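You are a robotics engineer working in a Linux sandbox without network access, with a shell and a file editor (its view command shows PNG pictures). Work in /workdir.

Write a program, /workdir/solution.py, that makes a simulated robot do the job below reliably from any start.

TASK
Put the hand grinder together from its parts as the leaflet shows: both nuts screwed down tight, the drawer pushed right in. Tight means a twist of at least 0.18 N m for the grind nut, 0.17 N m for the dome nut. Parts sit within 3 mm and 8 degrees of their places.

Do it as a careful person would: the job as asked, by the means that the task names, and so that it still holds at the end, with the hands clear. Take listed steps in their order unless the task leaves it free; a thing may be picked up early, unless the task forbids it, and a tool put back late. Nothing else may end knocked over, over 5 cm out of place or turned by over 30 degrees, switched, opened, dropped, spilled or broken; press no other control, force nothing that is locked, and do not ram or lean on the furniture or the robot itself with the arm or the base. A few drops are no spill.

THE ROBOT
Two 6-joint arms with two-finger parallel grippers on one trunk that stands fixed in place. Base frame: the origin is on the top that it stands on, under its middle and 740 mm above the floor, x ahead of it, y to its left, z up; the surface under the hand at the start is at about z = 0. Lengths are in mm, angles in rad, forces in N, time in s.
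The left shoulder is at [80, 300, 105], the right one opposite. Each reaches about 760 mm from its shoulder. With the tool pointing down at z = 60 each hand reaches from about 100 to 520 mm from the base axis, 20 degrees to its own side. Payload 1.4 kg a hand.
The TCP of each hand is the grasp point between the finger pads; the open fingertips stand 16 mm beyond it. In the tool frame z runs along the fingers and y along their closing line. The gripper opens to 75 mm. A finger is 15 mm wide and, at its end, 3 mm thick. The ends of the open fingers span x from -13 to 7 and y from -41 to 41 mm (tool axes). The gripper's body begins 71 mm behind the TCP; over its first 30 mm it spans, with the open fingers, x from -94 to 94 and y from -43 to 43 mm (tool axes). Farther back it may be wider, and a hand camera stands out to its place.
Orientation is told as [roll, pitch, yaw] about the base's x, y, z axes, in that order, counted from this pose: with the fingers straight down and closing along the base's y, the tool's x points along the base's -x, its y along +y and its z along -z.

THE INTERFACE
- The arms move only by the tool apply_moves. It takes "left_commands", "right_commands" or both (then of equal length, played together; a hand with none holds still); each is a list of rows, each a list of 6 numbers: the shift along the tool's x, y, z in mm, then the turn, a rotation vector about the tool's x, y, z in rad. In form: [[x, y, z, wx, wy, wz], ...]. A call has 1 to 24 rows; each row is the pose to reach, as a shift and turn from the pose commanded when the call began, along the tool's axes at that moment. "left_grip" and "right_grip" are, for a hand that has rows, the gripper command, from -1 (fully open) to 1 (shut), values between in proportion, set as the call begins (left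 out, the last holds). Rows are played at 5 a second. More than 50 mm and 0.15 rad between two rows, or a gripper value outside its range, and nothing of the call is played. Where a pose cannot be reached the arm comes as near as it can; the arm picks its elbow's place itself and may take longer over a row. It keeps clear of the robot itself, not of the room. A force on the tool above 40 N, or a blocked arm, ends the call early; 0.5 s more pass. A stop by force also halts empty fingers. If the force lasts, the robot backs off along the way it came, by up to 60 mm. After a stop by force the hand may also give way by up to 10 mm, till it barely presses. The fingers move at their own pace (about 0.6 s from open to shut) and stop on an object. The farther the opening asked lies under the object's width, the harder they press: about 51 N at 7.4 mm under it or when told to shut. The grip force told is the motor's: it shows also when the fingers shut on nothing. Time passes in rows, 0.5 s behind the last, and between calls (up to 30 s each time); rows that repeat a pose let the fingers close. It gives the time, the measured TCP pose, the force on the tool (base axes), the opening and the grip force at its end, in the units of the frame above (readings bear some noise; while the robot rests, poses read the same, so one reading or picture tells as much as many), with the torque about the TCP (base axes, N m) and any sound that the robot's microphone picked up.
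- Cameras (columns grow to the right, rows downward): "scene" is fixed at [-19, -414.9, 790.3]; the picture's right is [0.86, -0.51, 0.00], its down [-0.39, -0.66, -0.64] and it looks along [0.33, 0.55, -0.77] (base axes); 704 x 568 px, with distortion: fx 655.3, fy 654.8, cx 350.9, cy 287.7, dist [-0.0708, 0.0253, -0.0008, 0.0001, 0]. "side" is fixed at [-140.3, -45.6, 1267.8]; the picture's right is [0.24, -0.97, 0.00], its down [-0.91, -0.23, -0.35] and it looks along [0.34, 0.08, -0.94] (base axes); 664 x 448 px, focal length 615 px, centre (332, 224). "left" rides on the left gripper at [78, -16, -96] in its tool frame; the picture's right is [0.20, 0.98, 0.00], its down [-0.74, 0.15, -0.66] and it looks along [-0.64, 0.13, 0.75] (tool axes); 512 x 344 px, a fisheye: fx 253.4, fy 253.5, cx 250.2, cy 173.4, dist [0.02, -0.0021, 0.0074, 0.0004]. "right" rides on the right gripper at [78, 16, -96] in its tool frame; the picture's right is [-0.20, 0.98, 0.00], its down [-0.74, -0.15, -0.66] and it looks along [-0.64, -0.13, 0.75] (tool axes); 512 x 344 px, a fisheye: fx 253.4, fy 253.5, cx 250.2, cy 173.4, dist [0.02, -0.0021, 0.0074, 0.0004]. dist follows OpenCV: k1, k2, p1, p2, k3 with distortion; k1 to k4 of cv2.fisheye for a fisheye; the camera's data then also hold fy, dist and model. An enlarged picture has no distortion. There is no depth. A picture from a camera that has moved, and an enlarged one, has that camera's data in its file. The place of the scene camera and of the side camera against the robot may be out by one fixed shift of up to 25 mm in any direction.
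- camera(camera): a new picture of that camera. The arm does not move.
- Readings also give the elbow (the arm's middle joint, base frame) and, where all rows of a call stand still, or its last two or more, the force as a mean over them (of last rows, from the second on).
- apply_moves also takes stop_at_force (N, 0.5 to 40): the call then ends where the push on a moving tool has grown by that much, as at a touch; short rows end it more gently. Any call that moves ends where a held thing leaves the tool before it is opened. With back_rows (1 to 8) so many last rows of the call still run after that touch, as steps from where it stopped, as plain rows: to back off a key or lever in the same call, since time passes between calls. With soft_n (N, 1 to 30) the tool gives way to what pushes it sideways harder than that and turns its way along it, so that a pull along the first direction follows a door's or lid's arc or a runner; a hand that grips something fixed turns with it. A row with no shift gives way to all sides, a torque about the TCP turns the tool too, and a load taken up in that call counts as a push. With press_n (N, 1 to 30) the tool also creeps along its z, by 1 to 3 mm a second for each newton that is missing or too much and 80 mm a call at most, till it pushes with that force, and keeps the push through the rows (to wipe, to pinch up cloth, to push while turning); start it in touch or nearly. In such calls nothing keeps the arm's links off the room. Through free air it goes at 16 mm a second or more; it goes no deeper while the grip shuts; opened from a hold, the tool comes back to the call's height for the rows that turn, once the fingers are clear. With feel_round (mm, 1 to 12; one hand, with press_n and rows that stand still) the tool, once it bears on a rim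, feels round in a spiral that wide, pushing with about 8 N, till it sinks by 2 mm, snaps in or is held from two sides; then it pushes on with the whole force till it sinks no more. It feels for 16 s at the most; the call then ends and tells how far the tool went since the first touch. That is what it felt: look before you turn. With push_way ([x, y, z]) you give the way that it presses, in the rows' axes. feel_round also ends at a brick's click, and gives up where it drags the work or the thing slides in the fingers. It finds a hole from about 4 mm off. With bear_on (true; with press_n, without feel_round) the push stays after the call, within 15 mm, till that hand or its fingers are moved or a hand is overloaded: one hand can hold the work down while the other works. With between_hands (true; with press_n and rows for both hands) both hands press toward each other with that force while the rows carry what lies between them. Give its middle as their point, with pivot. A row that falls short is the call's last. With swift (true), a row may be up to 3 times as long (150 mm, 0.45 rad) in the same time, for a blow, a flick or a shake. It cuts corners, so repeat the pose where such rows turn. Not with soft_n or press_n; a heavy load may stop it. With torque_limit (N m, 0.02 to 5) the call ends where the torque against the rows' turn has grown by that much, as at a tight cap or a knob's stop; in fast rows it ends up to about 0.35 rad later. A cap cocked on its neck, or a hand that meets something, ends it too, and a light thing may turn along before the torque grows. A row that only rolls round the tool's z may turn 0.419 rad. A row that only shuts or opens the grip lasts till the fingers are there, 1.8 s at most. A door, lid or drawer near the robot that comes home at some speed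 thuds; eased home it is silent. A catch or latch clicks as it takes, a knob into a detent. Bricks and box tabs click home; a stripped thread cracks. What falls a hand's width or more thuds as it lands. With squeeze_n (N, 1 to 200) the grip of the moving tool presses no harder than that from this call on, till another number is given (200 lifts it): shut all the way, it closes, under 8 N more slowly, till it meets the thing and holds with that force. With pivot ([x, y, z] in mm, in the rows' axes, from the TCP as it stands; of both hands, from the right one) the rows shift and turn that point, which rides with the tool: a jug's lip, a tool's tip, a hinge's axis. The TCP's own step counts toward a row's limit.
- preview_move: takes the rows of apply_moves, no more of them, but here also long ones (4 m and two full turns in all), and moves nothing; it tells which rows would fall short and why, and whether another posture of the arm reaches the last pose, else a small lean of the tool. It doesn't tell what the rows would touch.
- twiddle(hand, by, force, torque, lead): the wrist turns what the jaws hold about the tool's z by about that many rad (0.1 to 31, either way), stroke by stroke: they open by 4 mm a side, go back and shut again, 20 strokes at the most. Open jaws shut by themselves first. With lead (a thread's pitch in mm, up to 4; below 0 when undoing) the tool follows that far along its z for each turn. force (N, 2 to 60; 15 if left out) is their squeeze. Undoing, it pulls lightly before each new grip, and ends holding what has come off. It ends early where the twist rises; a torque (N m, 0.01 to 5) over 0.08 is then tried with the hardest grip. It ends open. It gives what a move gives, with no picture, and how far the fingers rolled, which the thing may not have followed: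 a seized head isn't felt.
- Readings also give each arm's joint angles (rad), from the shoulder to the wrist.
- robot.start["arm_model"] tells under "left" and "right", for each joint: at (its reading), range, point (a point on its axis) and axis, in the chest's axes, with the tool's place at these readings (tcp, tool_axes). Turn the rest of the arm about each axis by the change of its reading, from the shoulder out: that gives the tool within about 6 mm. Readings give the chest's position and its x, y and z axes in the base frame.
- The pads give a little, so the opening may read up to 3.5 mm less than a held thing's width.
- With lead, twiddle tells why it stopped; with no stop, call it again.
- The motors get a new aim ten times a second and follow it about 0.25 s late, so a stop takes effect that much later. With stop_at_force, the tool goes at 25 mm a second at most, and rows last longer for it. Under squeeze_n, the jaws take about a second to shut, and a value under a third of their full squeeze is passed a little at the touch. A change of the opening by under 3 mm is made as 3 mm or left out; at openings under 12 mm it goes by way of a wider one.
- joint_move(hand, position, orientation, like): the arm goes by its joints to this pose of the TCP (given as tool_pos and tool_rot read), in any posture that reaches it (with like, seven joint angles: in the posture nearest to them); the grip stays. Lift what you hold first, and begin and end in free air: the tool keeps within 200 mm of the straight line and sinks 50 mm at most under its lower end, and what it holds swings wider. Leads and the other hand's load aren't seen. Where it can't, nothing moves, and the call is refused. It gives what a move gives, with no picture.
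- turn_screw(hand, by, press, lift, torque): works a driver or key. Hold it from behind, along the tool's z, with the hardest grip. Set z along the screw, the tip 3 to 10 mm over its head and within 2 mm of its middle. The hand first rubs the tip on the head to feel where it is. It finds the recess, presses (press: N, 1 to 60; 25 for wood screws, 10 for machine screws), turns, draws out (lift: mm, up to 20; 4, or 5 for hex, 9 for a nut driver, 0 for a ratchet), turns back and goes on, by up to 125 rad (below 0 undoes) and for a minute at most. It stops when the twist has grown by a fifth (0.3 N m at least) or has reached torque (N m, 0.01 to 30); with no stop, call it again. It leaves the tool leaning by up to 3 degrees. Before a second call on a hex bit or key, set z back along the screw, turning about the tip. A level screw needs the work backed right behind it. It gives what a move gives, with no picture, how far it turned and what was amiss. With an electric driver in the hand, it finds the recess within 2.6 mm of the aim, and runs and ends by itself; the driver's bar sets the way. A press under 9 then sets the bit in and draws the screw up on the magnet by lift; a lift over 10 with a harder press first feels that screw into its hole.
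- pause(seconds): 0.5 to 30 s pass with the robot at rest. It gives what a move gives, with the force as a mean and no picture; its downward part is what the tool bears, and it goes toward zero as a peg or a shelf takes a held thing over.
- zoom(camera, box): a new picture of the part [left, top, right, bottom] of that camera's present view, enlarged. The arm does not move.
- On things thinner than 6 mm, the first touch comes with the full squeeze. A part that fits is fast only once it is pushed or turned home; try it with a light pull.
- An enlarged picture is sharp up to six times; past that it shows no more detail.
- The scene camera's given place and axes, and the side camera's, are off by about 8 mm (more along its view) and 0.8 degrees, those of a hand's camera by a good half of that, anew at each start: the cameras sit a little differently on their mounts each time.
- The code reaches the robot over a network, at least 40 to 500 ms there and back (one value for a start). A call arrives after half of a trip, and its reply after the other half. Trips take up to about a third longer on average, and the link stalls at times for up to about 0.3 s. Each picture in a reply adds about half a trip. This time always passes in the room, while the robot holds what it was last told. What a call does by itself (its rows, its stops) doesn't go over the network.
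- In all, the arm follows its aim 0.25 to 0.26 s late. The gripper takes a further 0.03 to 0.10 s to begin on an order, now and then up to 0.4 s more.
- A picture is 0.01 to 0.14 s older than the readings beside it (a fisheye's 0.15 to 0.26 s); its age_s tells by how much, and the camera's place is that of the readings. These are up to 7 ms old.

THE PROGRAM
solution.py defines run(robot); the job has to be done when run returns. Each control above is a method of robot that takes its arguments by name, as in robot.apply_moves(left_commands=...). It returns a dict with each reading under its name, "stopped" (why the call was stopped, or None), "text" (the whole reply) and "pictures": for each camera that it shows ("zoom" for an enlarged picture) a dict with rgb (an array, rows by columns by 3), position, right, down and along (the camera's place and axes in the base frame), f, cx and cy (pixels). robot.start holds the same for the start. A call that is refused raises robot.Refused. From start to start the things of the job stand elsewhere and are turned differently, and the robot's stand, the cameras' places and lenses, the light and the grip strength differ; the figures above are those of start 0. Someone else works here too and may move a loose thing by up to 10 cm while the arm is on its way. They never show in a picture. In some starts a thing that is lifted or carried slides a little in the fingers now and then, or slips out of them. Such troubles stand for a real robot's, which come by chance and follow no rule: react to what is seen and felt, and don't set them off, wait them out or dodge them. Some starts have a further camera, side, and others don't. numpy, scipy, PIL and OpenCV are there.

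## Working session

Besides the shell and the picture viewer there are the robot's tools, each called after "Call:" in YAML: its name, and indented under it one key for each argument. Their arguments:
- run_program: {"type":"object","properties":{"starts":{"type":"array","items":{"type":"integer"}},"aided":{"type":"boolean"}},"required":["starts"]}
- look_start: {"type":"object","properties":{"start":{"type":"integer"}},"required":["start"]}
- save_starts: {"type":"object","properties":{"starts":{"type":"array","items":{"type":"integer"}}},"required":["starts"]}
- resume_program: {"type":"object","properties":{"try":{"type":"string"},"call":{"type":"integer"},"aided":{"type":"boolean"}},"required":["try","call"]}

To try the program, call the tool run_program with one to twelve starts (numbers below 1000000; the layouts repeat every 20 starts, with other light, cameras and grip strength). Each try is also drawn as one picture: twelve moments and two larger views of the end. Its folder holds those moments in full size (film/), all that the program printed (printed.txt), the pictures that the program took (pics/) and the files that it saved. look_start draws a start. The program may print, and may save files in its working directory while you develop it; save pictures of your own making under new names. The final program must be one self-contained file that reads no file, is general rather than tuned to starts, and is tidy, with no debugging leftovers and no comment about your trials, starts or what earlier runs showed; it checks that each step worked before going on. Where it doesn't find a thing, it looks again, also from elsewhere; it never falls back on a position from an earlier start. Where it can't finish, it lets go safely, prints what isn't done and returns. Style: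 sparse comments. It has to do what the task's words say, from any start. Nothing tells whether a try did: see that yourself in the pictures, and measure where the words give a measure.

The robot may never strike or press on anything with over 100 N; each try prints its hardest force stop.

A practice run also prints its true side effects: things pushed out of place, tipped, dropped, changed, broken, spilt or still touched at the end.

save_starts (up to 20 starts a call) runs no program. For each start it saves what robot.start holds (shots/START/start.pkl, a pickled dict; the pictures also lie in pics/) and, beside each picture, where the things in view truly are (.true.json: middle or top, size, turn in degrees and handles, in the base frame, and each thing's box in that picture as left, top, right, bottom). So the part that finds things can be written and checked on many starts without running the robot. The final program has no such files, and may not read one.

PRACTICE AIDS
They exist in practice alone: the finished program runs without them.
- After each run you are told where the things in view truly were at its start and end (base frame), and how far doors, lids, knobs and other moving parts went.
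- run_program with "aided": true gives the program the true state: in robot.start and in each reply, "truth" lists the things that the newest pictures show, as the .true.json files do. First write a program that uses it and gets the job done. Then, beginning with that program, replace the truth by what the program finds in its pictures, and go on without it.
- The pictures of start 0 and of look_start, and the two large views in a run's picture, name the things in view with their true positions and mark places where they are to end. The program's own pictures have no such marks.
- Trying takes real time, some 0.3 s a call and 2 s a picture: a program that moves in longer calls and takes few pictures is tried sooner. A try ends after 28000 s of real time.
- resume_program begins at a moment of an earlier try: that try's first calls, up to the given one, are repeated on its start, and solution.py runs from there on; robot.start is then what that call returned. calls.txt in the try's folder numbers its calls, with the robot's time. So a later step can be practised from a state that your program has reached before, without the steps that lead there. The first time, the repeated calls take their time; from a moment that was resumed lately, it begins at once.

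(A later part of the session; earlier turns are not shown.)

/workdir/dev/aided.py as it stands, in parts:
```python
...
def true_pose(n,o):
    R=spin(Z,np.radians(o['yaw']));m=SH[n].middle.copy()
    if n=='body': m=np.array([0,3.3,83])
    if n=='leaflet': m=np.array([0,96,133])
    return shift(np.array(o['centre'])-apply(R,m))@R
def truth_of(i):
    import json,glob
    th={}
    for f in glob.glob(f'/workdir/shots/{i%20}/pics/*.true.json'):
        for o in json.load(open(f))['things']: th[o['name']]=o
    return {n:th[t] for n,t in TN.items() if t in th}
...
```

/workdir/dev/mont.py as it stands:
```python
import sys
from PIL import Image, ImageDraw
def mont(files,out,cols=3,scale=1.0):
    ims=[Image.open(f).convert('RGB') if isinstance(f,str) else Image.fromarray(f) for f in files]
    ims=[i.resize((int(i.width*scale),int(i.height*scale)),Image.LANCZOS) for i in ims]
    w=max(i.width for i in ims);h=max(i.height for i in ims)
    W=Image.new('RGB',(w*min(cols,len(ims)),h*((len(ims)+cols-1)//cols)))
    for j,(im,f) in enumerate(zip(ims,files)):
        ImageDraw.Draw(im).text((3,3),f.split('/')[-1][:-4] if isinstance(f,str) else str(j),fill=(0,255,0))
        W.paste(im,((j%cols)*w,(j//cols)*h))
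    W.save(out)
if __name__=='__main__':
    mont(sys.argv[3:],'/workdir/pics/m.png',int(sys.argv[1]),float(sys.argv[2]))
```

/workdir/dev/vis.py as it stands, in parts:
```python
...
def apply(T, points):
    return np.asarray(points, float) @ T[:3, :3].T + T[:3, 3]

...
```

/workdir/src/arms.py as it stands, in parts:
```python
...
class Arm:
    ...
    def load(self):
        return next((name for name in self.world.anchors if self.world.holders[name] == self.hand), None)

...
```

View /workdir/start0/pics/000_scene.png

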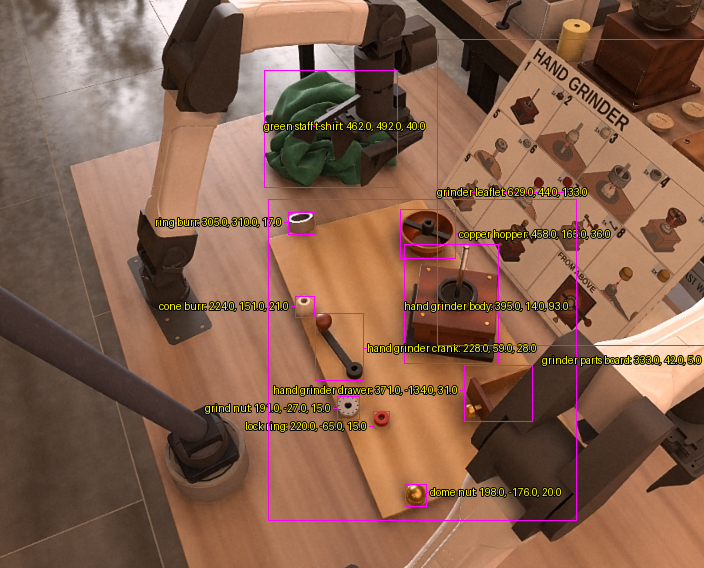

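Call:
run_program:
  starts: [24,25,26,27,28,29,30,31]
  aided: true

```text
start 24: the program ran to its end; ended at 20 s after 28 calls; force stops 0; side effects: none; picture: runs/032_start24/film.png
truly, at the start (base frame, mm): hand grinder body middle [338.0, 36.0, 93.0], turned -97.0 degrees; cone burr middle [303.0, 251.0, 21.0], turned -53.0 degrees; ring burr middle [218.0, 180.0, 20.0], turned -91.0 degrees; copper hopper middle [433.0, 230.0, 36.0], turned 170.0 degrees; lock ring middle [235.0, 71.0, 15.0], turned -174.0 degrees; hand grinder crank middle [125.0, 16.0, 13.0], turned 86.0 degrees; hand grinder drawer middle [351.0, -132.0, 31.0], turned -97.0 degrees; grind nut middle [234.0, -38.0, 15.0], turned 154.0 degrees; dome nut middle [234.0, -194.0, 20.0], turned 43.0 degrees; green staff t-shirt middle [408.0, 474.0, 40.0], its own corners (two of the hem, then the upper outer ends) [[461.0, 360.0, 2.0], [291.0, 502.0, 2.0], [295.0, 485.0, 19.0], [461.0, 471.0, 1.0]], the middle of its top edge [342.0, 537.0, 11.0], 14% lying open; grinder parts board middle [300.0, 40.0, 5.0], turned -97.0 degrees; grinder leaflet middle [570.0, 0.0, 133.0], turned -96.0 degrees; label roll middle [812.0, 291.0, 189.0], turned 84.0 degrees
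truly, at the end (base frame, mm): hand grinder body middle [338.0, 36.0, 93.0], turned -97.0 degrees; cone burr middle [303.0, 251.0, 21.0], turned -53.0 degrees; ring burr middle [218.0, 180.0, 20.0], turned -91.0 degrees; copper hopper middle [433.0, 230.0, 36.0], turned 170.0 degrees; lock ring middle [235.0, 71.0, 15.0], turned -174.0 degrees; hand grinder crank middle [125.0, 16.0, 13.0], turned 86.0 degrees; hand grinder drawer middle [351.0, -132.0, 31.0], turned -97.0 degrees; grind nut middle [234.0, -38.0, 15.0], turned 154.0 degrees; dome nut middle [234.0, -194.0, 20.0], turned 43.0 degrees; grinder parts board middle [300.0, 40.0, 5.0], turned -97.0 degrees; green staff t-shirt middle [408.0, 474.0, 40.0], its own corners (two of the hem, then the upper outer ends) [[461.0, 360.0, 2.0], [291.0, 502.0, 2.0], [295.0, 485.0, 19.0], [461.0, 471.0, 1.0]], the middle of its top edge [342.0, 537.0, 11.0], 14% lying open
scene [0.67 0.37 0.5  0.52 0.83]
right [0.84 0.84 0.67 0.43 0.54 0.72]
left [0.85 0.81 0.62 0.37 0.32 0.85]
side [0.79 0.71 0.75 0.63 0.89]

start 25: the program ran to its end; ended at 24 s after 28 calls; force stops 0; side effects: none; picture: runs/032_start25/film.png
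truly, at the start (base frame, mm): hand grinder body middle [384.0, 21.0, 93.0], turned -85.0 degrees; cone burr middle [331.0, 252.0, 21.0], turned -78.0 degrees; ring burr middle [249.0, 7.0, 20.0], turned 43.0 degrees; copper hopper middle [424.0, 227.0, 36.0], turned -85.0 degrees; lock ring middle [311.0, 120.0, 15.0], turned 36.0 degrees; hand grinder crank middle [313.0, -190.0, 28.0], turned 81.0 degrees; hand grinder drawer middle [431.0, -141.0, 31.0], turned -85.0 degrees; grind nut middle [255.0, -92.0, 15.0], turned -85.0 degrees; dome nut middle [228.0, -182.0, 20.0], turned 118.0 degrees; green staff t-shirt middle [349.0, 478.0, 40.0], its own corners (two of the hem, then the upper outer ends) [[426.0, 378.0, 2.0], [228.0, 478.0, 2.0], [236.0, 462.0, 19.0], [401.0, 486.0, 1.0]], the middle of its top edge [270.0, 524.0, 11.0], 14% lying open; grinder parts board middle [346.0, 17.0, 5.0], turned -85.0 degrees; grinder leaflet middle [623.0, 18.0, 133.0], turned -83.0 degrees
truly, at the end (base frame, mm): hand grinder body middle [384.0, 21.0, 93.0], turned -85.0 degrees; cone burr middle [331.0, 252.0, 21.0], turned -78.0 degrees; ring burr middle [249.0, 7.0, 20.0], turned 43.0 degrees; copper hopper middle [424.0, 227.0, 36.0], turned -85.0 degrees; lock ring middle [311.0, 120.0, 15.0], turned 36.0 degrees; hand grinder crank middle [313.0, -190.0, 28.0], turned 81.0 degrees; hand grinder drawer middle [431.0, -141.0, 31.0], turned -85.0 degrees; grind nut middle [255.0, -92.0, 15.0], turned -85.0 degrees; dome nut middle [228.0, -182.0, 20.0], turned 118.0 degrees; green staff t-shirt middle [349.0, 478.0, 40.0], its own corners (two of the hem, then the upper outer ends) [[426.0, 378.0, 2.0], [228.0, 478.0, 2.0], [236.0, 462.0, 19.0], [401.0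, 486.0, 1.0]], the middle of its top edge [270.0, 524.0, 11.0], 14% lying open
scene [0.73 0.7  0.55 0.65 0.41]
right [0.85 0.83 0.57 0.27 0.46 0.31]
left [0.84 0.5  0.59 0.43 0.43 0.38]
side [0.86 0.68 0.67 0.68 0.4 ]

start 26: the program ran to its end; ended at 22 s after 28 calls; force stops 0; side effects: none; picture: runs/032_start26/film.png
truly, at the start (base frame, mm): hand grinder body middle [391.0, 33.0, 93.0], turned 87.0 degrees; cone burr middle [268.0, 24.0, 21.0], turned -110.0 degrees; ring burr middle [205.0, 146.0, 20.0], turned 13.0 degrees; copper hopper middle [276.0, -91.0, 36.0], turned 97.0 degrees; lock ring middle [163.0, 11.0, 5.0], turned -88.0 degrees; hand grinder crank middle [270.0, 203.0, 28.0], turned 100.0 degrees; hand grinder drawer middle [425.0, -136.0, 31.0], turned 35.0 degrees; grind nut middle [192.0, -37.0, 15.0], turned 141.0 degrees; dome nut middle [239.0, -174.0, 20.0], turned -166.0 degrees; green staff t-shirt middle [324.0, 455.0, 40.0], its own corners (two of the hem, then the upper outer ends) [[401.0, 355.0, 2.0], [204.0, 456.0, 2.0], [212.0, 440.0, 19.0], [377.0, 463.0, 1.0]], the middle of its top edge [246.0, 501.0, 11.0], 14% lying open; grinder parts board middle [318.0, -3.0, 5.0], turned -83.0 degrees; grinder leaflet middle [591.0, -15.0, 133.0], turned -82.0 degrees; label printer cover middle [758.0, 471.0, 246.0], turned to -0.0 degrees (shut 0.0, open 100.0); coffee filter bag middle [786.0, 134.0, 168.0], turned 108.0 degrees
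truly, at the end (base frame, mm): hand grinder body middle [391.0, 33.0, 93.0], turned 87.0 degrees; cone burr middle [268.0, 24.0, 21.0], turned -110.0 degrees; ring burr middle [205.0, 146.0, 20.0], turned 13.0 degrees; copper hopper middle [276.0, -91.0, 36.0], turned 97.0 degrees; lock ring middle [163.0, 11.0, 5.0], turned -88.0 degrees; hand grinder crank middle [270.0, 203.0, 28.0], turned 100.0 degrees; hand grinder drawer middle [425.0, -136.0, 31.0], turned 35.0 degrees; grind nut middle [192.0, -37.0, 15.0], turned 141.0 degrees; dome nut middle [239.0, -174.0, 20.0], turned -166.0 degrees; green staff t-shirt middle [324.0, 455.0, 40.0], its own corners (two of the hem, then the upper outer ends) [[401.0, 355.0, 2.0], [204.0, 456.0, 2.0], [212.0, 440.0, 19.0], [377.0, 463.0, 1.0]], the middle of its top edge [246.0, 501.0, 11.0], 14% lying open; grinder parts board middle [318.0, -3.0, 5.0], turned -83.0 degrees
truly, parts that move: label printer cover turns from 0 (shut) to 100 (open) degrees: -0 at the start, -0 to -0 on the way, -0 at the end
scene [0.76 0.71 0.69 0.57 0.38]
right [0.91 0.82 0.61 0.54 0.58 0.36]
left [0.8  0.79 0.59 0.38 0.53 0.34]
side [0.84 0.71 0.69 0.62 0.3 ]

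start 27: the program ran to its end; ended at 22 s after 28 calls; force stops 0; side effects: none; picture: runs/032_start27/film.png
truly, at the start (base frame, mm): hand grinder body middle [434.0, 13.0, 93.0], turned -108.0 degrees; cone burr middle [222.0, -36.0, 21.0], turned 148.0 degrees; ring burr middle [244.0, 275.0, 20.0], turned 109.0 degrees; copper hopper middle [388.0, 239.0, 36.0], turned 36.0 degrees; lock ring middle [234.0, 116.0, 15.0], turned -109.0 degrees; hand grinder crank middle [250.0, 32.0, 28.0], turned -31.0 degrees; hand grinder drawer middle [406.0, -119.0, 31.0], turned -96.0 degrees; grind nut middle [283.0, -53.0, 15.0], turned 54.0 degrees; dome nut middle [200.0, -144.0, 20.0], turned 128.0 degrees; green staff t-shirt middle [472.0, 498.0, 40.0], its own corners (two of the hem, then the upper outer ends) [[525.0, 384.0, 2.0], [354.0, 526.0, 2.0], [358.0, 508.0, 19.0], [524.0, 494.0, 1.0]], the middle of its top edge [405.0, 560.0, 11.0], 14% lying open; grinder parts board middle [353.0, 52.0, 5.0], turned -96.0 degrees; grinder leaflet middle [632.0, 21.0, 133.0], turned -97.0 degrees
truly, at the end (base frame, mm): hand grinder body middle [434.0, 13.0, 93.0], turned -108.0 degrees; cone burr middle [222.0, -36.0, 21.0], turned 148.0 degrees; ring burr middle [244.0, 275.0, 20.0], turned 109.0 degrees; copper hopper middle [388.0, 239.0, 36.0], turned 36.0 degrees; lock ring middle [234.0, 116.0, 15.0], turned -109.0 degrees; hand grinder crank middle [250.0, 32.0, 28.0], turned -31.0 degrees; hand grinder drawer middle [406.0, -119.0, 31.0], turned -96.0 degrees; grind nut middle [283.0, -53.0, 15.0], turned 54.0 degrees; dome nut middle [200.0, -144.0, 20.0], turned 128.0 degrees; grinder parts board middle [353.0,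 52.0, 5.0], turned -96.0 degrees
scene [0.78 0.71 0.72 0.64 0.51]
right [0.85 0.76 0.57 0.29 0.55 0.74]
left [0.86 0.6  0.57 0.52 0.49 0.85]
side [0.83 0.71 0.7  0.66 0.88]

start 28: the program ran to its end; ended at 19 s after 28 calls; force stops 0; side effects: none; picture: runs/032_start28/film.png
truly, at the start (base frame, mm): hand grinder body middle [395.0, 67.0, 93.0], turned -94.0 degrees; cone burr middle [385.0, 269.0, 21.0], turned 103.0 degrees; ring burr middle [257.0, 97.0, 20.0], turned -3.0 degrees; copper hopper middle [267.0, 308.0, 36.0], turned 125.0 degrees; lock ring middle [253.0, 3.0, 15.0], turned 11.0 degrees; hand grinder crank middle [428.0, 163.0, 28.0], turned -9.0 degrees; hand grinder drawer middle [397.0, -124.0, 31.0], turned 18.0 degrees; grind nut middle [192.0, -7.0, 5.0], turned 104.0 degrees; dome nut middle [189.0, -139.0, 14.0], turned -97.0 degrees; green staff t-shirt middle [434.0, 511.0, 40.0], its own corners (two of the hem, then the upper outer ends) [[493.0, 400.0, 2.0], [315.0, 533.0, 2.0], [320.0, 516.0, 19.0], [487.0, 510.0, 1.0]], the middle of its top edge [364.0, 570.0, 11.0], 14% lying open; grinder parts board middle [357.0, 70.0, 5.0], turned -94.0 degrees; grinder leaflet middle [622.0, 32.0, 133.0], turned -93.0 degrees
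truly, at the end (base frame, mm): hand grinder body middle [395.0, 67.0, 93.0], turned -94.0 degrees; cone burr middle [385.0, 269.0, 21.0], turned 103.0 degrees; ring burr middle [257.0, 97.0, 20.0], turned -3.0 degrees; copper hopper middle [267.0, 308.0, 36.0], turned 125.0 degrees; lock ring middle [253.0, 3.0, 15.0], turned 11.0 degrees; hand grinder crank middle [428.0, 163.0, 28.0], turned -9.0 degrees; hand grinder drawer middle [397.0, -124.0, 31.0], turned 18.0 degrees; grind nut middle [192.0, -7.0, 5.0], turned 104.0 degrees; dome nut middle [189.0, -139.0, 14.0], turned -97.0 degrees; grinder parts board middle [357.0, 70.0, 5.0], turned -94.0 degrees
scene [0.72 0.69 0.67 0.47 0.82]
right [0.9  0.85 0.62 0.59 0.58 0.81]
left [0.77 0.81 0.62 0.56 0.52 0.87]
side [0.88 0.83 0.56 0.69 0.86]

start 29: the program ran to its end; ended at 18 s after 27 calls; force stops 0; side effects: none; picture: runs/032_start29/film.png
truly, at the start (base frame, mm): hand grinder body middle [344.0, 45.0, 93.0], turned -38.0 degrees; cone burr middle [467.0, 332.0, 16.0], turned -66.0 degrees; ring burr middle [368.0, 223.0, 20.0], turned -107.0 degrees; copper hopper middle [530.0, 175.0, 36.0], turned -65.0 degrees; lock ring middle [77.0, 54.0, 10.0], turned -94.0 degrees; hand grinder crank middle [265.0, 175.0, 28.0], turned 22.0 degrees; hand grinder drawer middle [254.0, -74.0, 31.0], turned -53.0 degrees; grind nut middle [199.0, 109.0, 15.0], turned -123.0 degrees; dome nut middle [115.0, -38.0, 20.0], turned -160.0 degrees; grinder leaflet middle [509.0, -98.0, 133.0], turned -134.0 degrees; grinder parts board middle [333.0, 93.0, 5.0], turned -136.0 degrees; green staff t-shirt middle [700.0, 367.0, 40.0], its own corners (two of the hem, then the upper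 outer ends) [[667.0, 245.0, 2.0], [627.0, 463.0, 2.0], [619.0, 447.0, 19.0], [738.0, 330.0, 1.0]], the middle of its top edge [688.0, 457.0, 11.0], 14% lying open
truly, at the end (base frame, mm): hand grinder body middle [344.0, 45.0, 93.0], turned -38.0 degrees; cone burr middle [467.0, 332.0, 16.0], turned -66.0 degrees; ring burr middle [368.0, 223.0, 20.0], turned -107.0 degrees; copper hopper middle [530.0, 175.0, 36.0], turned -65.0 degrees; lock ring middle [77.0, 54.0, 10.0], turned -94.0 degrees; hand grinder crank middle [265.0, 175.0, 28.0], turned 22.0 degrees; hand grinder drawer middle [254.0, -74.0, 31.0], turned -53.0 degrees; grind nut middle [199.0, 109.0, 15.0], turned -123.0 degrees; dome nut middle [115.0, -38.0, 20.0], turned -160.0 degrees; grinder leaflet middle [501.0, -84.0, 133.0], turned -138.0 degrees; grinder parts board middle [333.0, 93.0, 5.0], turned -136.0 degrees
scene [0.69 0.64 0.55 0.61 0.49]
right [0.88 0.85 0.67 0.36 0.61 0.67]
left [0.77 0.84 0.65 0.42 0.52 0.73]
side [0.81 0.68 0.59 0.57 0.73]

start 30: the program ran to its end; ended at 19 s after 27 calls; force stops 0; side effects: none; picture: runs/032_start30/film.png
truly, at the start (base frame, mm): hand grinder body middle [387.0, 105.0, 93.0], turned 135.0 degrees; cone burr middle [367.0, 426.0, 11.0], turned 27.0 degrees; ring burr middle [288.0, 293.0, 15.0], turned -76.0 degrees; copper hopper middle [536.0, 198.0, 36.0], turned -16.0 degrees; lock ring middle [320.0, 216.0, 15.0], turned -107.0 degrees; hand grinder crank middle [212.0, 117.0, 28.0], turned 129.0 degrees; hand grinder drawer middle [298.0, -31.0, 31.0], turned 61.0 degrees; grind nut middle [273.0, 189.0, 15.0], turned -179.0 degrees; dome nut middle [182.0, 8.0, 20.0], turned 127.0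 degrees; grinder parts board middle [376.0, 154.0, 5.0], turned -130.0 degrees; grinder leaflet middle [493.0, -128.0, 133.0], turned -132.0 degrees; green staff t-shirt middle [724.0, 449.0, 40.0], its own corners (two of the hem, then the upper outer ends) [[702.0, 325.0, 2.0], [644.0, 539.0, 2.0], [637.0, 522.0, 19.0], [765.0, 416.0, 1.0]], the middle of its top edge [705.0, 538.0, 11.0], 14% lying open
truly, at the end (base frame, mm): hand grinder body middle [387.0, 105.0, 93.0], turned 135.0 degrees; cone burr middle [367.0, 426.0, 11.0], turned 27.0 degrees; ring burr middle [288.0, 293.0, 15.0], turned -76.0 degrees; copper hopper middle [536.0, 198.0, 36.0], turned -16.0 degrees; lock ring middle [320.0, 216.0, 15.0], turned -107.0 degrees; hand grinder crank middle [212.0, 117.0, 28.0], turned 129.0 degrees; hand grinder drawer middle [298.0, -31.0, 31.0], turned 61.0 degrees; grind nut middle [273.0, 189.0, 15.0], turned -179.0 degrees; dome nut middle [182.0, 8.0, 20.0], turned 127.0 degrees; grinder leaflet middle [493.0, -128.0, 133.0], turned -132.0 degrees; grinder parts board middle [376.0, 154.0, 5.0], turned -130.0 degrees
scene [0.83 0.77 0.58 0.65 0.67]
right [0.84 0.74 0.64 0.33 0.56 0.69]
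left [0.83 0.77 0.66 0.48 0.64 0.88]
side [0.84 0.68 0.61 0.65 0.86]

start 31: the program ran to its end; ended at 22 s after 28 calls; force stops 0; side effects: none; picture: runs/032_start31/film.png
truly, at the start (base frame, mm): hand grinder body middle [439.0, 20.0, 93.0], turned -87.0 degrees; cone burr middle [240.0, 177.0, 21.0], turned 100.0 degrees; ring burr middle [226.0, 238.0, 20.0], turned -30.0 degrees; copper hopper middle [211.0, 84.0, 36.0], turned 56.0 degrees; lock ring middle [264.0, -60.0, 15.0], turned 140.0 degrees; hand grinder crank middle [442.0, 154.0, 28.0], turned 161.0 degrees; hand grinder drawer middle [418.0, -119.0, 31.0], turned -88.0 degrees; grind nut middle [286.0, -4.0, 15.0], turned -12.0 degrees; dome nut middle [173.0, -150.0, 11.0], turned 104.0 degrees; green staff t-shirt middle [402.0, 467.0, 40.0], its own corners (two of the hem, then the upper outer ends) [[467.0, 359.0, 2.0], [283.0, 482.0, 2.0], [288.0, 465.0, 19.0], [455.0, 469.0, 1.0]], the middle of its top edge [329.0, 522.0, 11.0], 14% lying open; grinder parts board middle [341.0, 43.0, 5.0], turned -88.0 degrees; grinder leaflet middle [614.0, 13.0, 133.0], turned -90.0 degrees
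truly, at the end (base frame, mm): hand grinder body middle [439.0, 20.0, 93.0], turned -87.0 degrees; cone burr middle [240.0, 177.0, 21.0], turned 100.0 degrees; ring burr middle [226.0, 238.0, 20.0], turned -30.0 degrees; copper hopper middle [211.0, 84.0, 36.0], turned 56.0 degrees; lock ring middle [264.0, -60.0, 15.0], turned 140.0 degrees; hand grinder crank middle [442.0, 154.0, 28.0], turned 161.0 degrees; hand grinder drawer middle [418.0, -119.0, 31.0], turned -88.0 degrees; grind nut middle [286.0, -4.0, 15.0], turned -12.0 degrees; dome nut middle [173.0, -150.0, 11.0], turned 104.0 degrees; grinder parts board middle [341.0, 43.0, 5.0], turned -88.0 degrees; green staff t-shirt middle [402.0, 467.0, 40.0], its own corners (two of the hem, then the upper outer ends) [[467.0, 359.0, 2.0], [283.0, 482.0, 2.0], [288.0, 465.0, 19.0], [455.0, 469.0, 1.0]], the middle of its top edge [329.0, 522.0, 11.0], 14% lying open
scene [0.78 0.76 0.53 0.71 0.68]
right [0.9  0.81 0.61 0.43 0.65 0.78]
left [0.86 0.74 0.54 0.48 0.49 0.82]
side [0.8  0.66 0.56 0.65 0.89]
```

View /workdir/runs/032_start29/film.png

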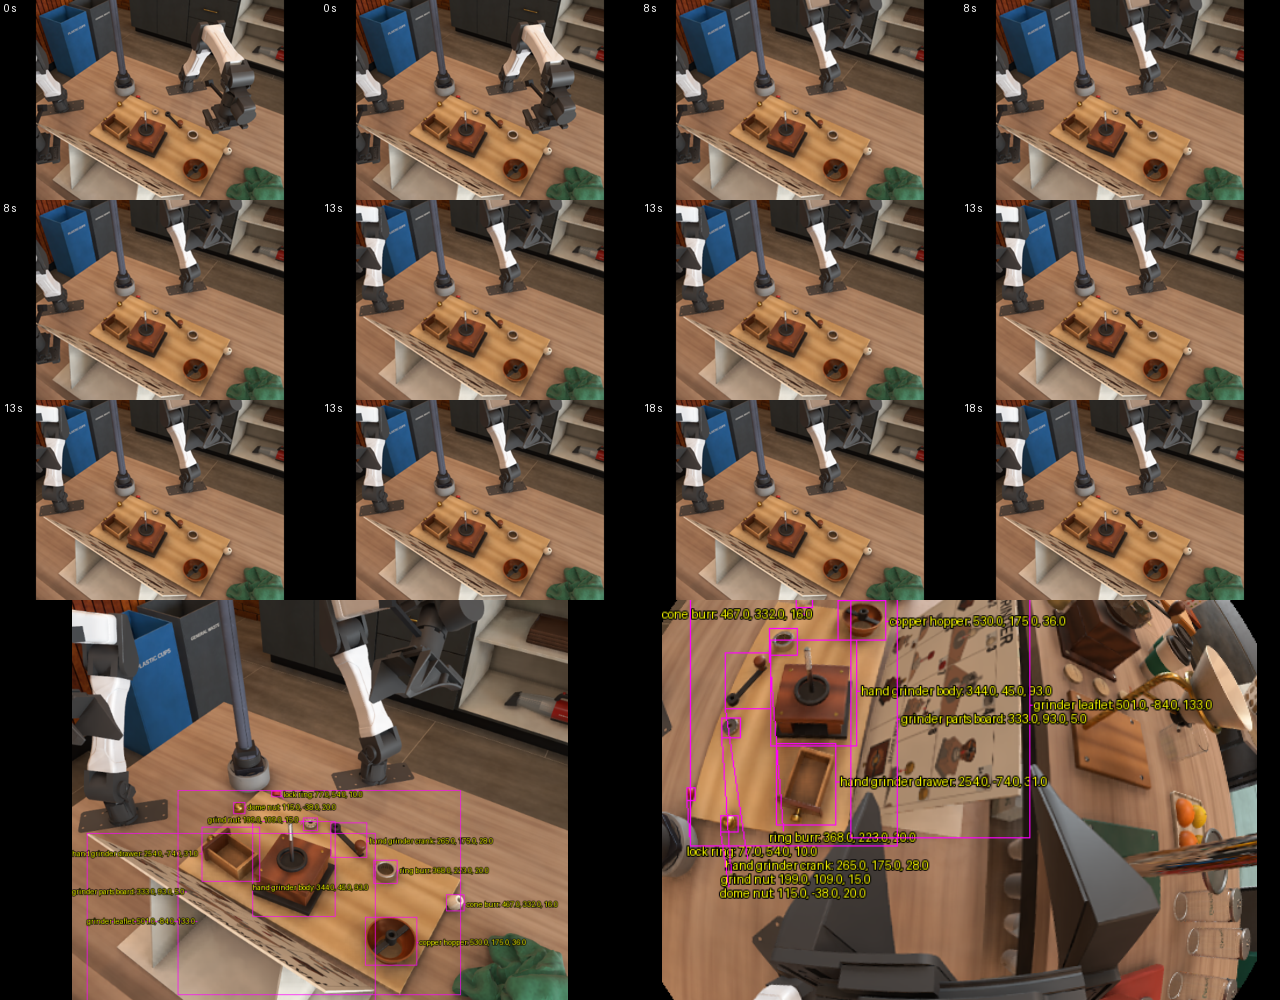

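```bash
cd /workdir/dev && cat > t0.py <<'E'
from aided import *
for i in range(20):
    t=truth_of(i);l=t['leaflet'];B=true_pose('board',t['board'])
    print(i,l.get('size'),apply(inv(B),np.array(l['centre'])).round(),l['yaw']-t['board']['yaw'],t['board'].get('size'),[ (n,t[n].get('size')) for n in ('body','hopper','drawer')] if i<3 else '')
E
python3 t0.py; cat ../runs/032_start29/calls.txt | cut -c1-150 | head -12
```

```text
0 [420.0, 193.0, 265.0] [-58. 290. 133.] 6.0 [500.0, 280.0, 10.0] [('body', [126.0, 119.0, 166.0]), ('hopper', [87.0, 87.0, 52.0]), ('drawer', [72.0, 117.0, 41.0])]
1 [420.0, 193.0, 265.0] [ -2. 269. 133.] 0.0 [500.0, 280.0, 10.0] [('body', [126.0, 119.0, 166.0]), ('hopper', [87.0, 87.0, 52.0]), ('drawer', [72.0, 117.0, 41.0])]
2 [420.0, 193.0, 265.0] [ 18. 272. 133.] -1.0 [500.0, 280.0, 10.0] [('body', [126.0, 119.0, 166.0]), ('hopper', [87.0, 87.0, 52.0]), ('drawer', [72.0, 117.0, 41.0])]
3 [420.0, 193.0, 265.0] [-36. 270. 133.] -3.0 [500.0, 280.0, 10.0] 
4 [420.0, 193.0, 265.0] [  7. 273. 133.] 1.0 [500.0, 280.0, 10.0] 
5 [420.0, 193.0, 265.0] [ 23. 276. 133.] 2.0 [500.0, 280.0, 10.0] 
6 [420.0, 193.0, 265.0] [ 45. 270. 133.] 1.0 [500.0, 280.0, 10.0] 
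7 [420.0, 193.0, 265.0] [  2. 281. 133.] -1.0 [500.0, 280.0, 10.0] 
8 [420.0, 193.0, 265.0] [ 19. 267. 133.] 1.0 [500.0, 280.0, 10.0] 
9 [420.0, 193.0, 265.0] [  8. 258. 133.] 1.0 [500.0, 280.0, 10.0] 
10 [420.0, 193.0, 265.0] [141. 271. 133.] -2.0 [500.0, 280.0, 10.0] 
11 [420.0, 193.0, 265.0] [ 40. 272. 133.] -2.0 [500.0, 280.0, 10.0] 
12 [420.0, 193.0, 265.0] [-99. 271. 133.] 3.0 [500.0, 280.0, 10.0] 
13 [420.0, 193.0, 265.0] [ 62. 265. 133.] -2.0 [500.0, 280.0, 10.0] 
14 [420.0, 193.0, 265.0] [ 22. 272. 133.] 0.0 [500.0, 280.0, 10.0] 
15 [420.0, 193.0, 265.0] [-117.  292.  133.] -2.0 [500.0, 280.0, 10.0] 
16 [420.0, 193.0, 265.0] [ 23. 280. 133.] -4.0 [500.0, 280.0, 10.0] 
17 [420.0, 193.0, 265.0] [ 35. 273. 133.] 0.0 [500.0, 280.0, 10.0] 
18 [420.0, 193.0, 265.0] [ 37. 270. 133.] 1.0 [500.0, 280.0, 10.0] 
19 [420.0, 193.0, 265.0] [ -4. 272. 133.] 4.0 [500.0, 280.0, 10.0] 
1 0.8 s joint_move
2 1.6 s joint_move
3 3.2 s apply_moves
4 7.6 s apply_moves
5 9.0 s apply_moves
6 13.4 s apply_moves
7 13.4 s camera
8 14.1 s camera
9 14.9 s camera
10 15.7 s camera
11 16.2 s zoom
12 16.3 s zoom
```

Call:
run_program:
  starts: [32,33,34,35,36,39]
  aided: true

```text
start 32: the program ran to its end; ended at 32 s after 28 calls; force stops 0; side effects: none; picture: runs/033_start32/film.png
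truly, at the start (base frame, mm): hand grinder body middle [382.0, 20.0, 93.0], turned 170.0 degrees; cone burr middle [219.0, 159.0, 21.0], turned -94.0 degrees; ring burr middle [299.0, 255.0, 20.0], turned 123.0 degrees; copper hopper middle [388.0, 168.0, 36.0], turned -94.0 degrees; lock ring middle [259.0, 4.0, 15.0], turned 51.0 degrees; hand grinder crank middle [192.0, -158.0, 28.0], turned -6.0 degrees; hand grinder drawer middle [378.0, -151.0, 31.0], turned -139.0 degrees; grind nut middle [242.0, -83.0, 15.0], turned -24.0 degrees; dome nut middle [246.0, -206.0, 20.0], turned -94.0 degrees; green staff t-shirt middle [411.0, 442.0, 40.0], its own corners (two of the hem, then the upper outer ends) [[475.0, 334.0, 2.0], [292.0, 459.0, 2.0], [298.0, 442.0, 19.0], [464.0, 444.0, 1.0]], the middle of its top edge [339.0, 499.0, 11.0], 14% lying open; grinder leaflet middle [603.0, 92.0, 133.0], turned -91.0 degrees; grinder parts board middle [326.0, 12.0, 5.0], turned -94.0 degrees; label roll middle [831.0, 298.0, 189.0], turned 89.0 degrees
truly, at the end (base frame, mm): hand grinder body middle [382.0, 20.0, 93.0], turned 170.0 degrees; cone burr middle [219.0, 159.0, 21.0], turned -94.0 degrees; ring burr middle [299.0, 255.0, 20.0], turned 123.0 degrees; copper hopper middle [388.0, 168.0, 36.0], turned -94.0 degrees; lock ring middle [259.0, 4.0, 15.0], turned 51.0 degrees; hand grinder crank middle [192.0, -158.0, 28.0], turned -6.0 degrees; hand grinder drawer middle [378.0, -151.0, 31.0], turned -139.0 degrees; grind nut middle [242.0, -83.0, 15.0], turned -24.0 degrees; dome nut middle [246.0, -206.0, 20.0], turned -94.0 degrees; green staff t-shirt middle [411.0, 442.0, 40.0], its own corners (two of the hem, then the upper outer ends) [[475.0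, 334.0, 2.0], [292.0, 459.0, 2.0], [298.0, 442.0, 19.0], [464.0, 444.0, 1.0]], the middle of its top edge [339.0, 499.0, 11.0], 14% lying open; grinder parts board middle [326.0, 12.0, 5.0], turned -94.0 degrees
scene [0.66 0.67 0.57 0.63 0.82]
right [0.88 0.83 0.65 0.35 0.48 0.52]
left [0.87 0.84 0.62 0.49 0.42 0.82]
side [0.86 0.7  0.66 0.61 0.84]

start 33: the program ran to its end; ended at 31 s after 28 calls; force stops 0; side effects: none; picture: runs/033_start33/film.png
truly, at the start (base frame, mm): hand grinder body middle [383.0, 98.0, 93.0], turned -15.0 degrees; cone burr middle [366.0, 323.0, 21.0], turned 59.0 degrees; ring burr middle [284.0, 252.0, 20.0], turned 19.0 degrees; copper hopper middle [380.0, 237.0, 36.0], turned -91.0 degrees; lock ring middle [166.0, -123.0, 5.0], turned 8.0 degrees; hand grinder crank middle [181.0, -8.0, 28.0], turned -161.0 degrees; hand grinder drawer middle [397.0, -124.0, 31.0], turned -167.0 degrees; grind nut middle [275.0, 28.0, 15.0], turned 92.0 degrees; dome nut middle [240.0, -160.0, 20.0], turned -119.0 degrees; green staff t-shirt middle [392.0, 519.0, 40.0], its own corners (two of the hem, then the upper outer ends) [[455.0, 410.0, 2.0], [273.0, 537.0, 2.0], [278.0, 520.0, 19.0], [445.0, 520.0, 1.0]], the middle of its top edge [320.0, 576.0, 11.0], 14% lying open; grinder parts board middle [326.0, 78.0, 5.0], turned -91.0 degrees; grinder leaflet middle [590.0, 11.0, 133.0], turned -93.0 degrees; label roll middle [811.0, 372.0, 189.0], turned 89.0 degrees; coffee filter bag middle [806.0, 139.0, 168.0], turned 100.0 degrees
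truly, at the end (base frame, mm): hand grinder body middle [383.0, 98.0, 93.0], turned -15.0 degrees; cone burr middle [366.0, 323.0, 21.0], turned 59.0 degrees; ring burr middle [284.0, 252.0, 20.0], turned 19.0 degrees; copper hopper middle [380.0, 237.0, 36.0], turned -91.0 degrees; lock ring middle [166.0, -123.0, 5.0], turned 8.0 degrees; hand grinder crank middle [181.0, -8.0, 28.0], turned -161.0 degrees; hand grinder drawer middle [397.0, -124.0, 31.0], turned -167.0 degrees; grind nut middle [275.0, 28.0, 15.0], turned 92.0 degrees; dome nut middle [240.0, -160.0, 20.0], turned -119.0 degrees; grinder parts board middle [326.0, 78.0, 5.0], turned -91.0 degrees; green staff t-shirt middle [392.0, 519.0, 40.0], its own corners (two of the hem, then the upper outer ends) [[455.0, 410.0, 2.0], [273.0, 537.0, 2.0], [278.0, 520.0, 19.0], [445.0, 520.0, 1.0]], the middle of its top edge [320.0, 576.0, 11.0], 14% lying open
scene [0.7  0.63 0.58 0.57 0.91]
right [0.87 0.74 0.61 0.31 0.48 0.75]
left [0.87 0.79 0.7  0.58 0.56 0.91]
side [0.88 0.73 0.73 0.63 0.87]

start 34: the program ran to its end; ended at 30 s after 28 calls; force stops 0; side effects: none; picture: runs/033_start34/film.png
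truly, at the start (base frame, mm): hand grinder body middle [419.0, 69.0, 93.0], turned -83.0 degrees; cone burr middle [324.0, 96.0, 21.0], turned 161.0 degrees; ring burr middle [152.0, 163.0, 15.0], turned -110.0 degrees; copper hopper middle [345.0, 196.0, 36.0], turned -79.0 degrees; lock ring middle [240.0, 70.0, 15.0], turned -63.0 degrees; hand grinder crank middle [308.0, -172.0, 28.0], turned -84.0 degrees; hand grinder drawer middle [401.0, -138.0, 31.0], turned -102.0 degrees; grind nut middle [208.0, -59.0, 15.0], turned -28.0 degrees; dome nut middle [219.0, -225.0, 20.0], turned 53.0 degrees; green staff t-shirt middle [341.0, 445.0, 40.0], its own corners (two of the hem, then the upper outer ends) [[416.0, 344.0, 2.0], [221.0, 448.0, 2.0], [228.0, 432.0, 19.0], [393.0, 452.0, 1.0]], the middle of its top edge [263.0, 492.0, 11.0], 14% lying open; grinder parts board middle [327.0, -12.0, 5.0], turned -84.0 degrees; grinder leaflet middle [600.0, -5.0, 133.0], turned -84.0 degrees; label roll middle [774.0, 349.0, 189.0], turned 96.0 degrees; label printer cover middle [775.0, 454.0, 246.0], turned to -0.0 degrees (shut 0.0, open 100.0)
truly, at the end (base frame, mm): hand grinder body middle [419.0, 69.0, 93.0], turned -83.0 degrees; cone burr middle [324.0, 96.0, 21.0], turned 161.0 degrees; ring burr middle [152.0, 163.0, 15.0], turned -110.0 degrees; copper hopper middle [345.0, 196.0, 36.0], turned -79.0 degrees; lock ring middle [240.0, 70.0, 15.0], turned -63.0 degrees; hand grinder crank middle [308.0, -172.0, 28.0], turned -84.0 degrees; hand grinder drawer middle [401.0, -138.0, 31.0], turned -102.0 degrees; grind nut middle [208.0, -59.0, 15.0], turned -28.0 degrees; dome nut middle [219.0, -225.0, 20.0], turned 53.0 degrees; green staff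 t-shirt middle [341.0, 445.0, 40.0], its own corners (two of the hem, then the upper outer ends) [[416.0, 344.0, 2.0], [221.0, 448.0, 2.0], [228.0, 432.0, 19.0], [393.0, 452.0, 1.0]], the middle of its top edge [263.0, 492.0, 11.0], 14% lying open; grinder parts board middle [327.0, -12.0, 5.0], turned -84.0 degrees
truly, parts that move: label printer cover turns from 0 (shut) to 100 (open) degrees: -0 at the start, -0 to -0 on the way, -0 at the end
scene [0.73 0.68 0.54 0.65 0.75]
right [0.88 0.77 0.57 0.32 0.57 0.6 ]
left [0.81 0.73 0.6  0.42 0.45 0.61]
side [0.84 0.68 0.68 0.71 0.63]

start 35: the program ran to its end; ended at 19 s after 28 calls; force stops 0; side effects: none; picture: runs/033_start35/film.png
truly, at the start (base frame, mm): hand grinder body middle [358.0, 114.0, 93.0], turned -1.0 degrees; cone burr middle [180.0, -87.0, 21.0], turned -108.0 degrees; ring burr middle [244.0, 112.0, 20.0], turned 114.0 degrees; copper hopper middle [220.0, 305.0, 36.0], turned 83.0 degrees; lock ring middle [179.0, 61.0, 15.0], turned -15.0 degrees; hand grinder crank middle [270.0, -77.0, 28.0], turned -94.0 degrees; hand grinder drawer middle [363.0, -117.0, 31.0], turned 75.0 degrees; grind nut middle [164.0, -14.0, 13.0], turned -108.0 degrees; dome nut middle [201.0, -134.0, 20.0], turned -94.0 degrees; grinder leaflet middle [614.0, 173.0, 133.0], turned -96.0 degrees; green staff t-shirt middle [447.0, 532.0, 40.0], its own corners (two of the hem, then the upper outer ends) [[499.0, 417.0, 2.0], [330.0, 561.0, 2.0], [334.0, 544.0, 19.0], [500.0, 528.0, 1.0]], the middle of its top edge [381.0, 595.0, 11.0], 14% lying open; grinder parts board middle [315.0, 77.0, 5.0], turned -94.0 degrees
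truly, at the end (base frame, mm): hand grinder body middle [358.0, 114.0, 93.0], turned -1.0 degrees; cone burr middle [180.0, -87.0, 21.0], turned -108.0 degrees; ring burr middle [244.0, 112.0, 20.0], turned 114.0 degrees; copper hopper middle [220.0, 305.0, 36.0], turned 83.0 degrees; lock ring middle [179.0, 61.0, 15.0], turned -15.0 degrees; hand grinder crank middle [270.0, -77.0, 28.0], turned -94.0 degrees; hand grinder drawer middle [363.0, -117.0, 31.0], turned 75.0 degrees; grind nut middle [164.0, -14.0, 13.0], turned -108.0 degrees; dome nut middle [201.0, -134.0, 20.0], turned -94.0 degrees; grinder parts board middle [315.0, 77.0, 5.0], turned -94.0 degrees; grinder leaflet middle [614.0, 173.0, 133.0], turned -96.0 degrees
scene [0.73 0.65 0.68 0.   0.72]
right [0.82 0.78 0.62 0.29 0.51 0.61]
left [0.84 0.81 0.74 0.34 0.52 0.89]
side [0.88 0.66 0.45 0.7  0.76]

start 36: the program ran to its end; ended at 22 s after 28 calls; force stops 0; side effects: none; picture: runs/033_start36/film.png
truly, at the start (base frame, mm): hand grinder body middle [370.0, 90.0, 93.0], turned -88.0 degrees; cone burr middle [328.0, 187.0, 21.0], turned 23.0 degrees; ring burr middle [398.0, 222.0, 20.0], turned -168.0 degrees; copper hopper middle [249.0, 110.0, 36.0], turned -94.0 degrees; lock ring middle [216.0, 34.0, 15.0], turned 133.0 degrees; hand grinder crank middle [234.0, 255.0, 28.0], turned 5.0 degrees; hand grinder drawer middle [394.0, -60.0, 31.0], turned 2.0 degrees; grind nut middle [280.0, -4.0, 15.0], turned 158.0 degrees; dome nut middle [183.0, -124.0, 14.0], turned 91.0 degrees; grinder parts board middle [332.0, 89.0, 5.0], turned -88.0 degrees; green staff t-shirt middle [414.0, 535.0, 40.0], its own corners (two of the hem, then the upper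 outer ends) [[477.0, 426.0, 2.0], [296.0, 554.0, 2.0], [301.0, 537.0, 19.0], [467.0, 536.0, 1.0]], the middle of its top edge [343.0, 592.0, 11.0], 14% lying open; grinder leaflet middle [613.0, 76.0, 133.0], turned -92.0 degrees; label roll middle [832.0, 385.0, 189.0], turned 88.0 degrees
truly, at the end (base frame, mm): hand grinder body middle [370.0, 90.0, 93.0], turned -88.0 degrees; cone burr middle [328.0, 187.0, 21.0], turned 23.0 degrees; ring burr middle [398.0, 222.0, 20.0], turned -168.0 degrees; copper hopper middle [249.0, 110.0, 36.0], turned -94.0 degrees; lock ring middle [216.0, 34.0, 15.0], turned 133.0 degrees; hand grinder crank middle [234.0, 255.0, 28.0], turned 5.0 degrees; hand grinder drawer middle [394.0, -60.0, 31.0], turned 2.0 degrees; grind nut middle [280.0, -4.0, 15.0], turned 158.0 degrees; dome nut middle [183.0, -124.0, 14.0], turned 91.0 degrees; grinder parts board middle [332.0, 89.0, 5.0], turned -88.0 degrees
scene [0.76 0.62 0.59 0.   0.91]
right [0.86 0.85 0.62 0.5  0.58 0.77]
left [0.76 0.81 0.6  0.43 0.38 0.85]
side [0.84 0.66 0.75 0.61 0.93]

start 39: the program ran to its end; ended at 18 s after 28 calls; force stops 0; side effects: none; picture: runs/033_start39/film.png
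truly, at the start (base frame, mm): hand grinder body middle [362.0, 4.0, 93.0], turned -175.0 degrees; cone burr middle [200.0, 132.0, 16.0], turned -105.0 degrees; ring burr middle [242.0, 225.0, 20.0], turned 98.0 degrees; copper hopper middle [372.0, 156.0, 36.0], turned -98.0 degrees; lock ring middle [238.0, 1.0, 15.0], turned -178.0 degrees; hand grinder crank middle [298.0, -147.0, 28.0], turned -94.0 degrees; hand grinder drawer middle [403.0, -163.0, 31.0], turned -94.0 degrees; grind nut middle [207.0, -87.0, 15.0], turned -85.0 degrees; dome nut middle [254.0, -186.0, 20.0], turned 120.0 degrees; green staff t-shirt middle [428.0, 449.0, 40.0], its own corners (two of the hem, then the upper outer ends) [[489.0, 339.0, 2.0], [309.0, 469.0, 2.0], [315.0, 451.0, 19.0], [481.0, 449.0, 1.0]], the middle of its top edge [357.0, 507.0, 11.0], 14% lying open; grinder parts board middle [345.0, 7.0, 5.0], turned -94.0 degrees; grinder leaflet middle [617.0, -8.0, 133.0], turned -90.0 degrees
truly, at the end (base frame, mm): hand grinder body middle [362.0, 4.0, 93.0], turned -175.0 degrees; cone burr middle [200.0, 132.0, 16.0], turned -105.0 degrees; ring burr middle [242.0, 225.0, 20.0], turned 98.0 degrees; copper hopper middle [372.0, 156.0, 36.0], turned -98.0 degrees; lock ring middle [238.0, 1.0, 15.0], turned -178.0 degrees; hand grinder crank middle [298.0, -147.0, 28.0], turned -94.0 degrees; hand grinder drawer middle [403.0, -163.0, 31.0], turned -94.0 degrees; grind nut middle [207.0, -87.0, 15.0], turned -85.0 degrees; dome nut middle [254.0, -186.0, 20.0], turned 120.0 degrees; green staff t-shirt middle [428.0, 449.0, 40.0], its own corners (two of the hem, then the upper outer ends) [[489.0, 339.0, 2.0], [309.0, 469.0, 2.0], [315.0, 451.0, 19.0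], [481.0, 449.0, 1.0]], the middle of its top edge [357.0, 507.0, 11.0], 14% lying open; grinder parts board middle [345.0, 7.0, 5.0], turned -94.0 degrees
scene [0.76 0.67 0.61 0.64 0.29]
right [0.85 0.77 0.59 0.28 0.45 0.68]
left [0.86 0.42 0.19 0.16 0.19 0.78]
side [0.83 0.69 0.71 0.63 0.64]
```

```bash
cd /workdir/dev && cat > t0.py <<'E'
from aided import *
for i in (0,9,10,12,15):
    s=pickle.load(open(f'../shots/{i}/start.pkl','rb'))
    print(i,s['left_tool_pos'],s['right_tool_pos'],s['right_tool_rot'],list(s['pictures']))
mont([f'../shots/{i}/pics/000_{c}.png' for i in (9,10) for c in('scene','side')],'../pics/m.png',2,.8)
E
python3 t0.py
```

```text
0 [394.1, 296.7, 115.0] [397.9, -296.1, 119.0] [0.007, 0.035, 0.004] ['scene', 'right', 'left', 'side']
9 [398.7, 296.0, 123.3] [400.2, -297.1, 129.6] [0.007, -0.009, 0.004] ['scene', 'right', 'left', 'side']
10 [398.1, 296.4, 126.1] [294.1, -376.4, 132.5] [-0.007, -0.005, 0.001] ['scene', 'right', 'left', 'side']
12 [396.8, 296.3, 112.3] [398.4, -295.8, 118.5] [0.007, 0.031, 0.002] ['scene', 'right', 'left', 'side']
15 [398.0, 296.6, 107.3] [399.6, -296.2, 115.7] [0.007, 0.028, 0.002] ['scene', 'right', 'left', 'side']
```

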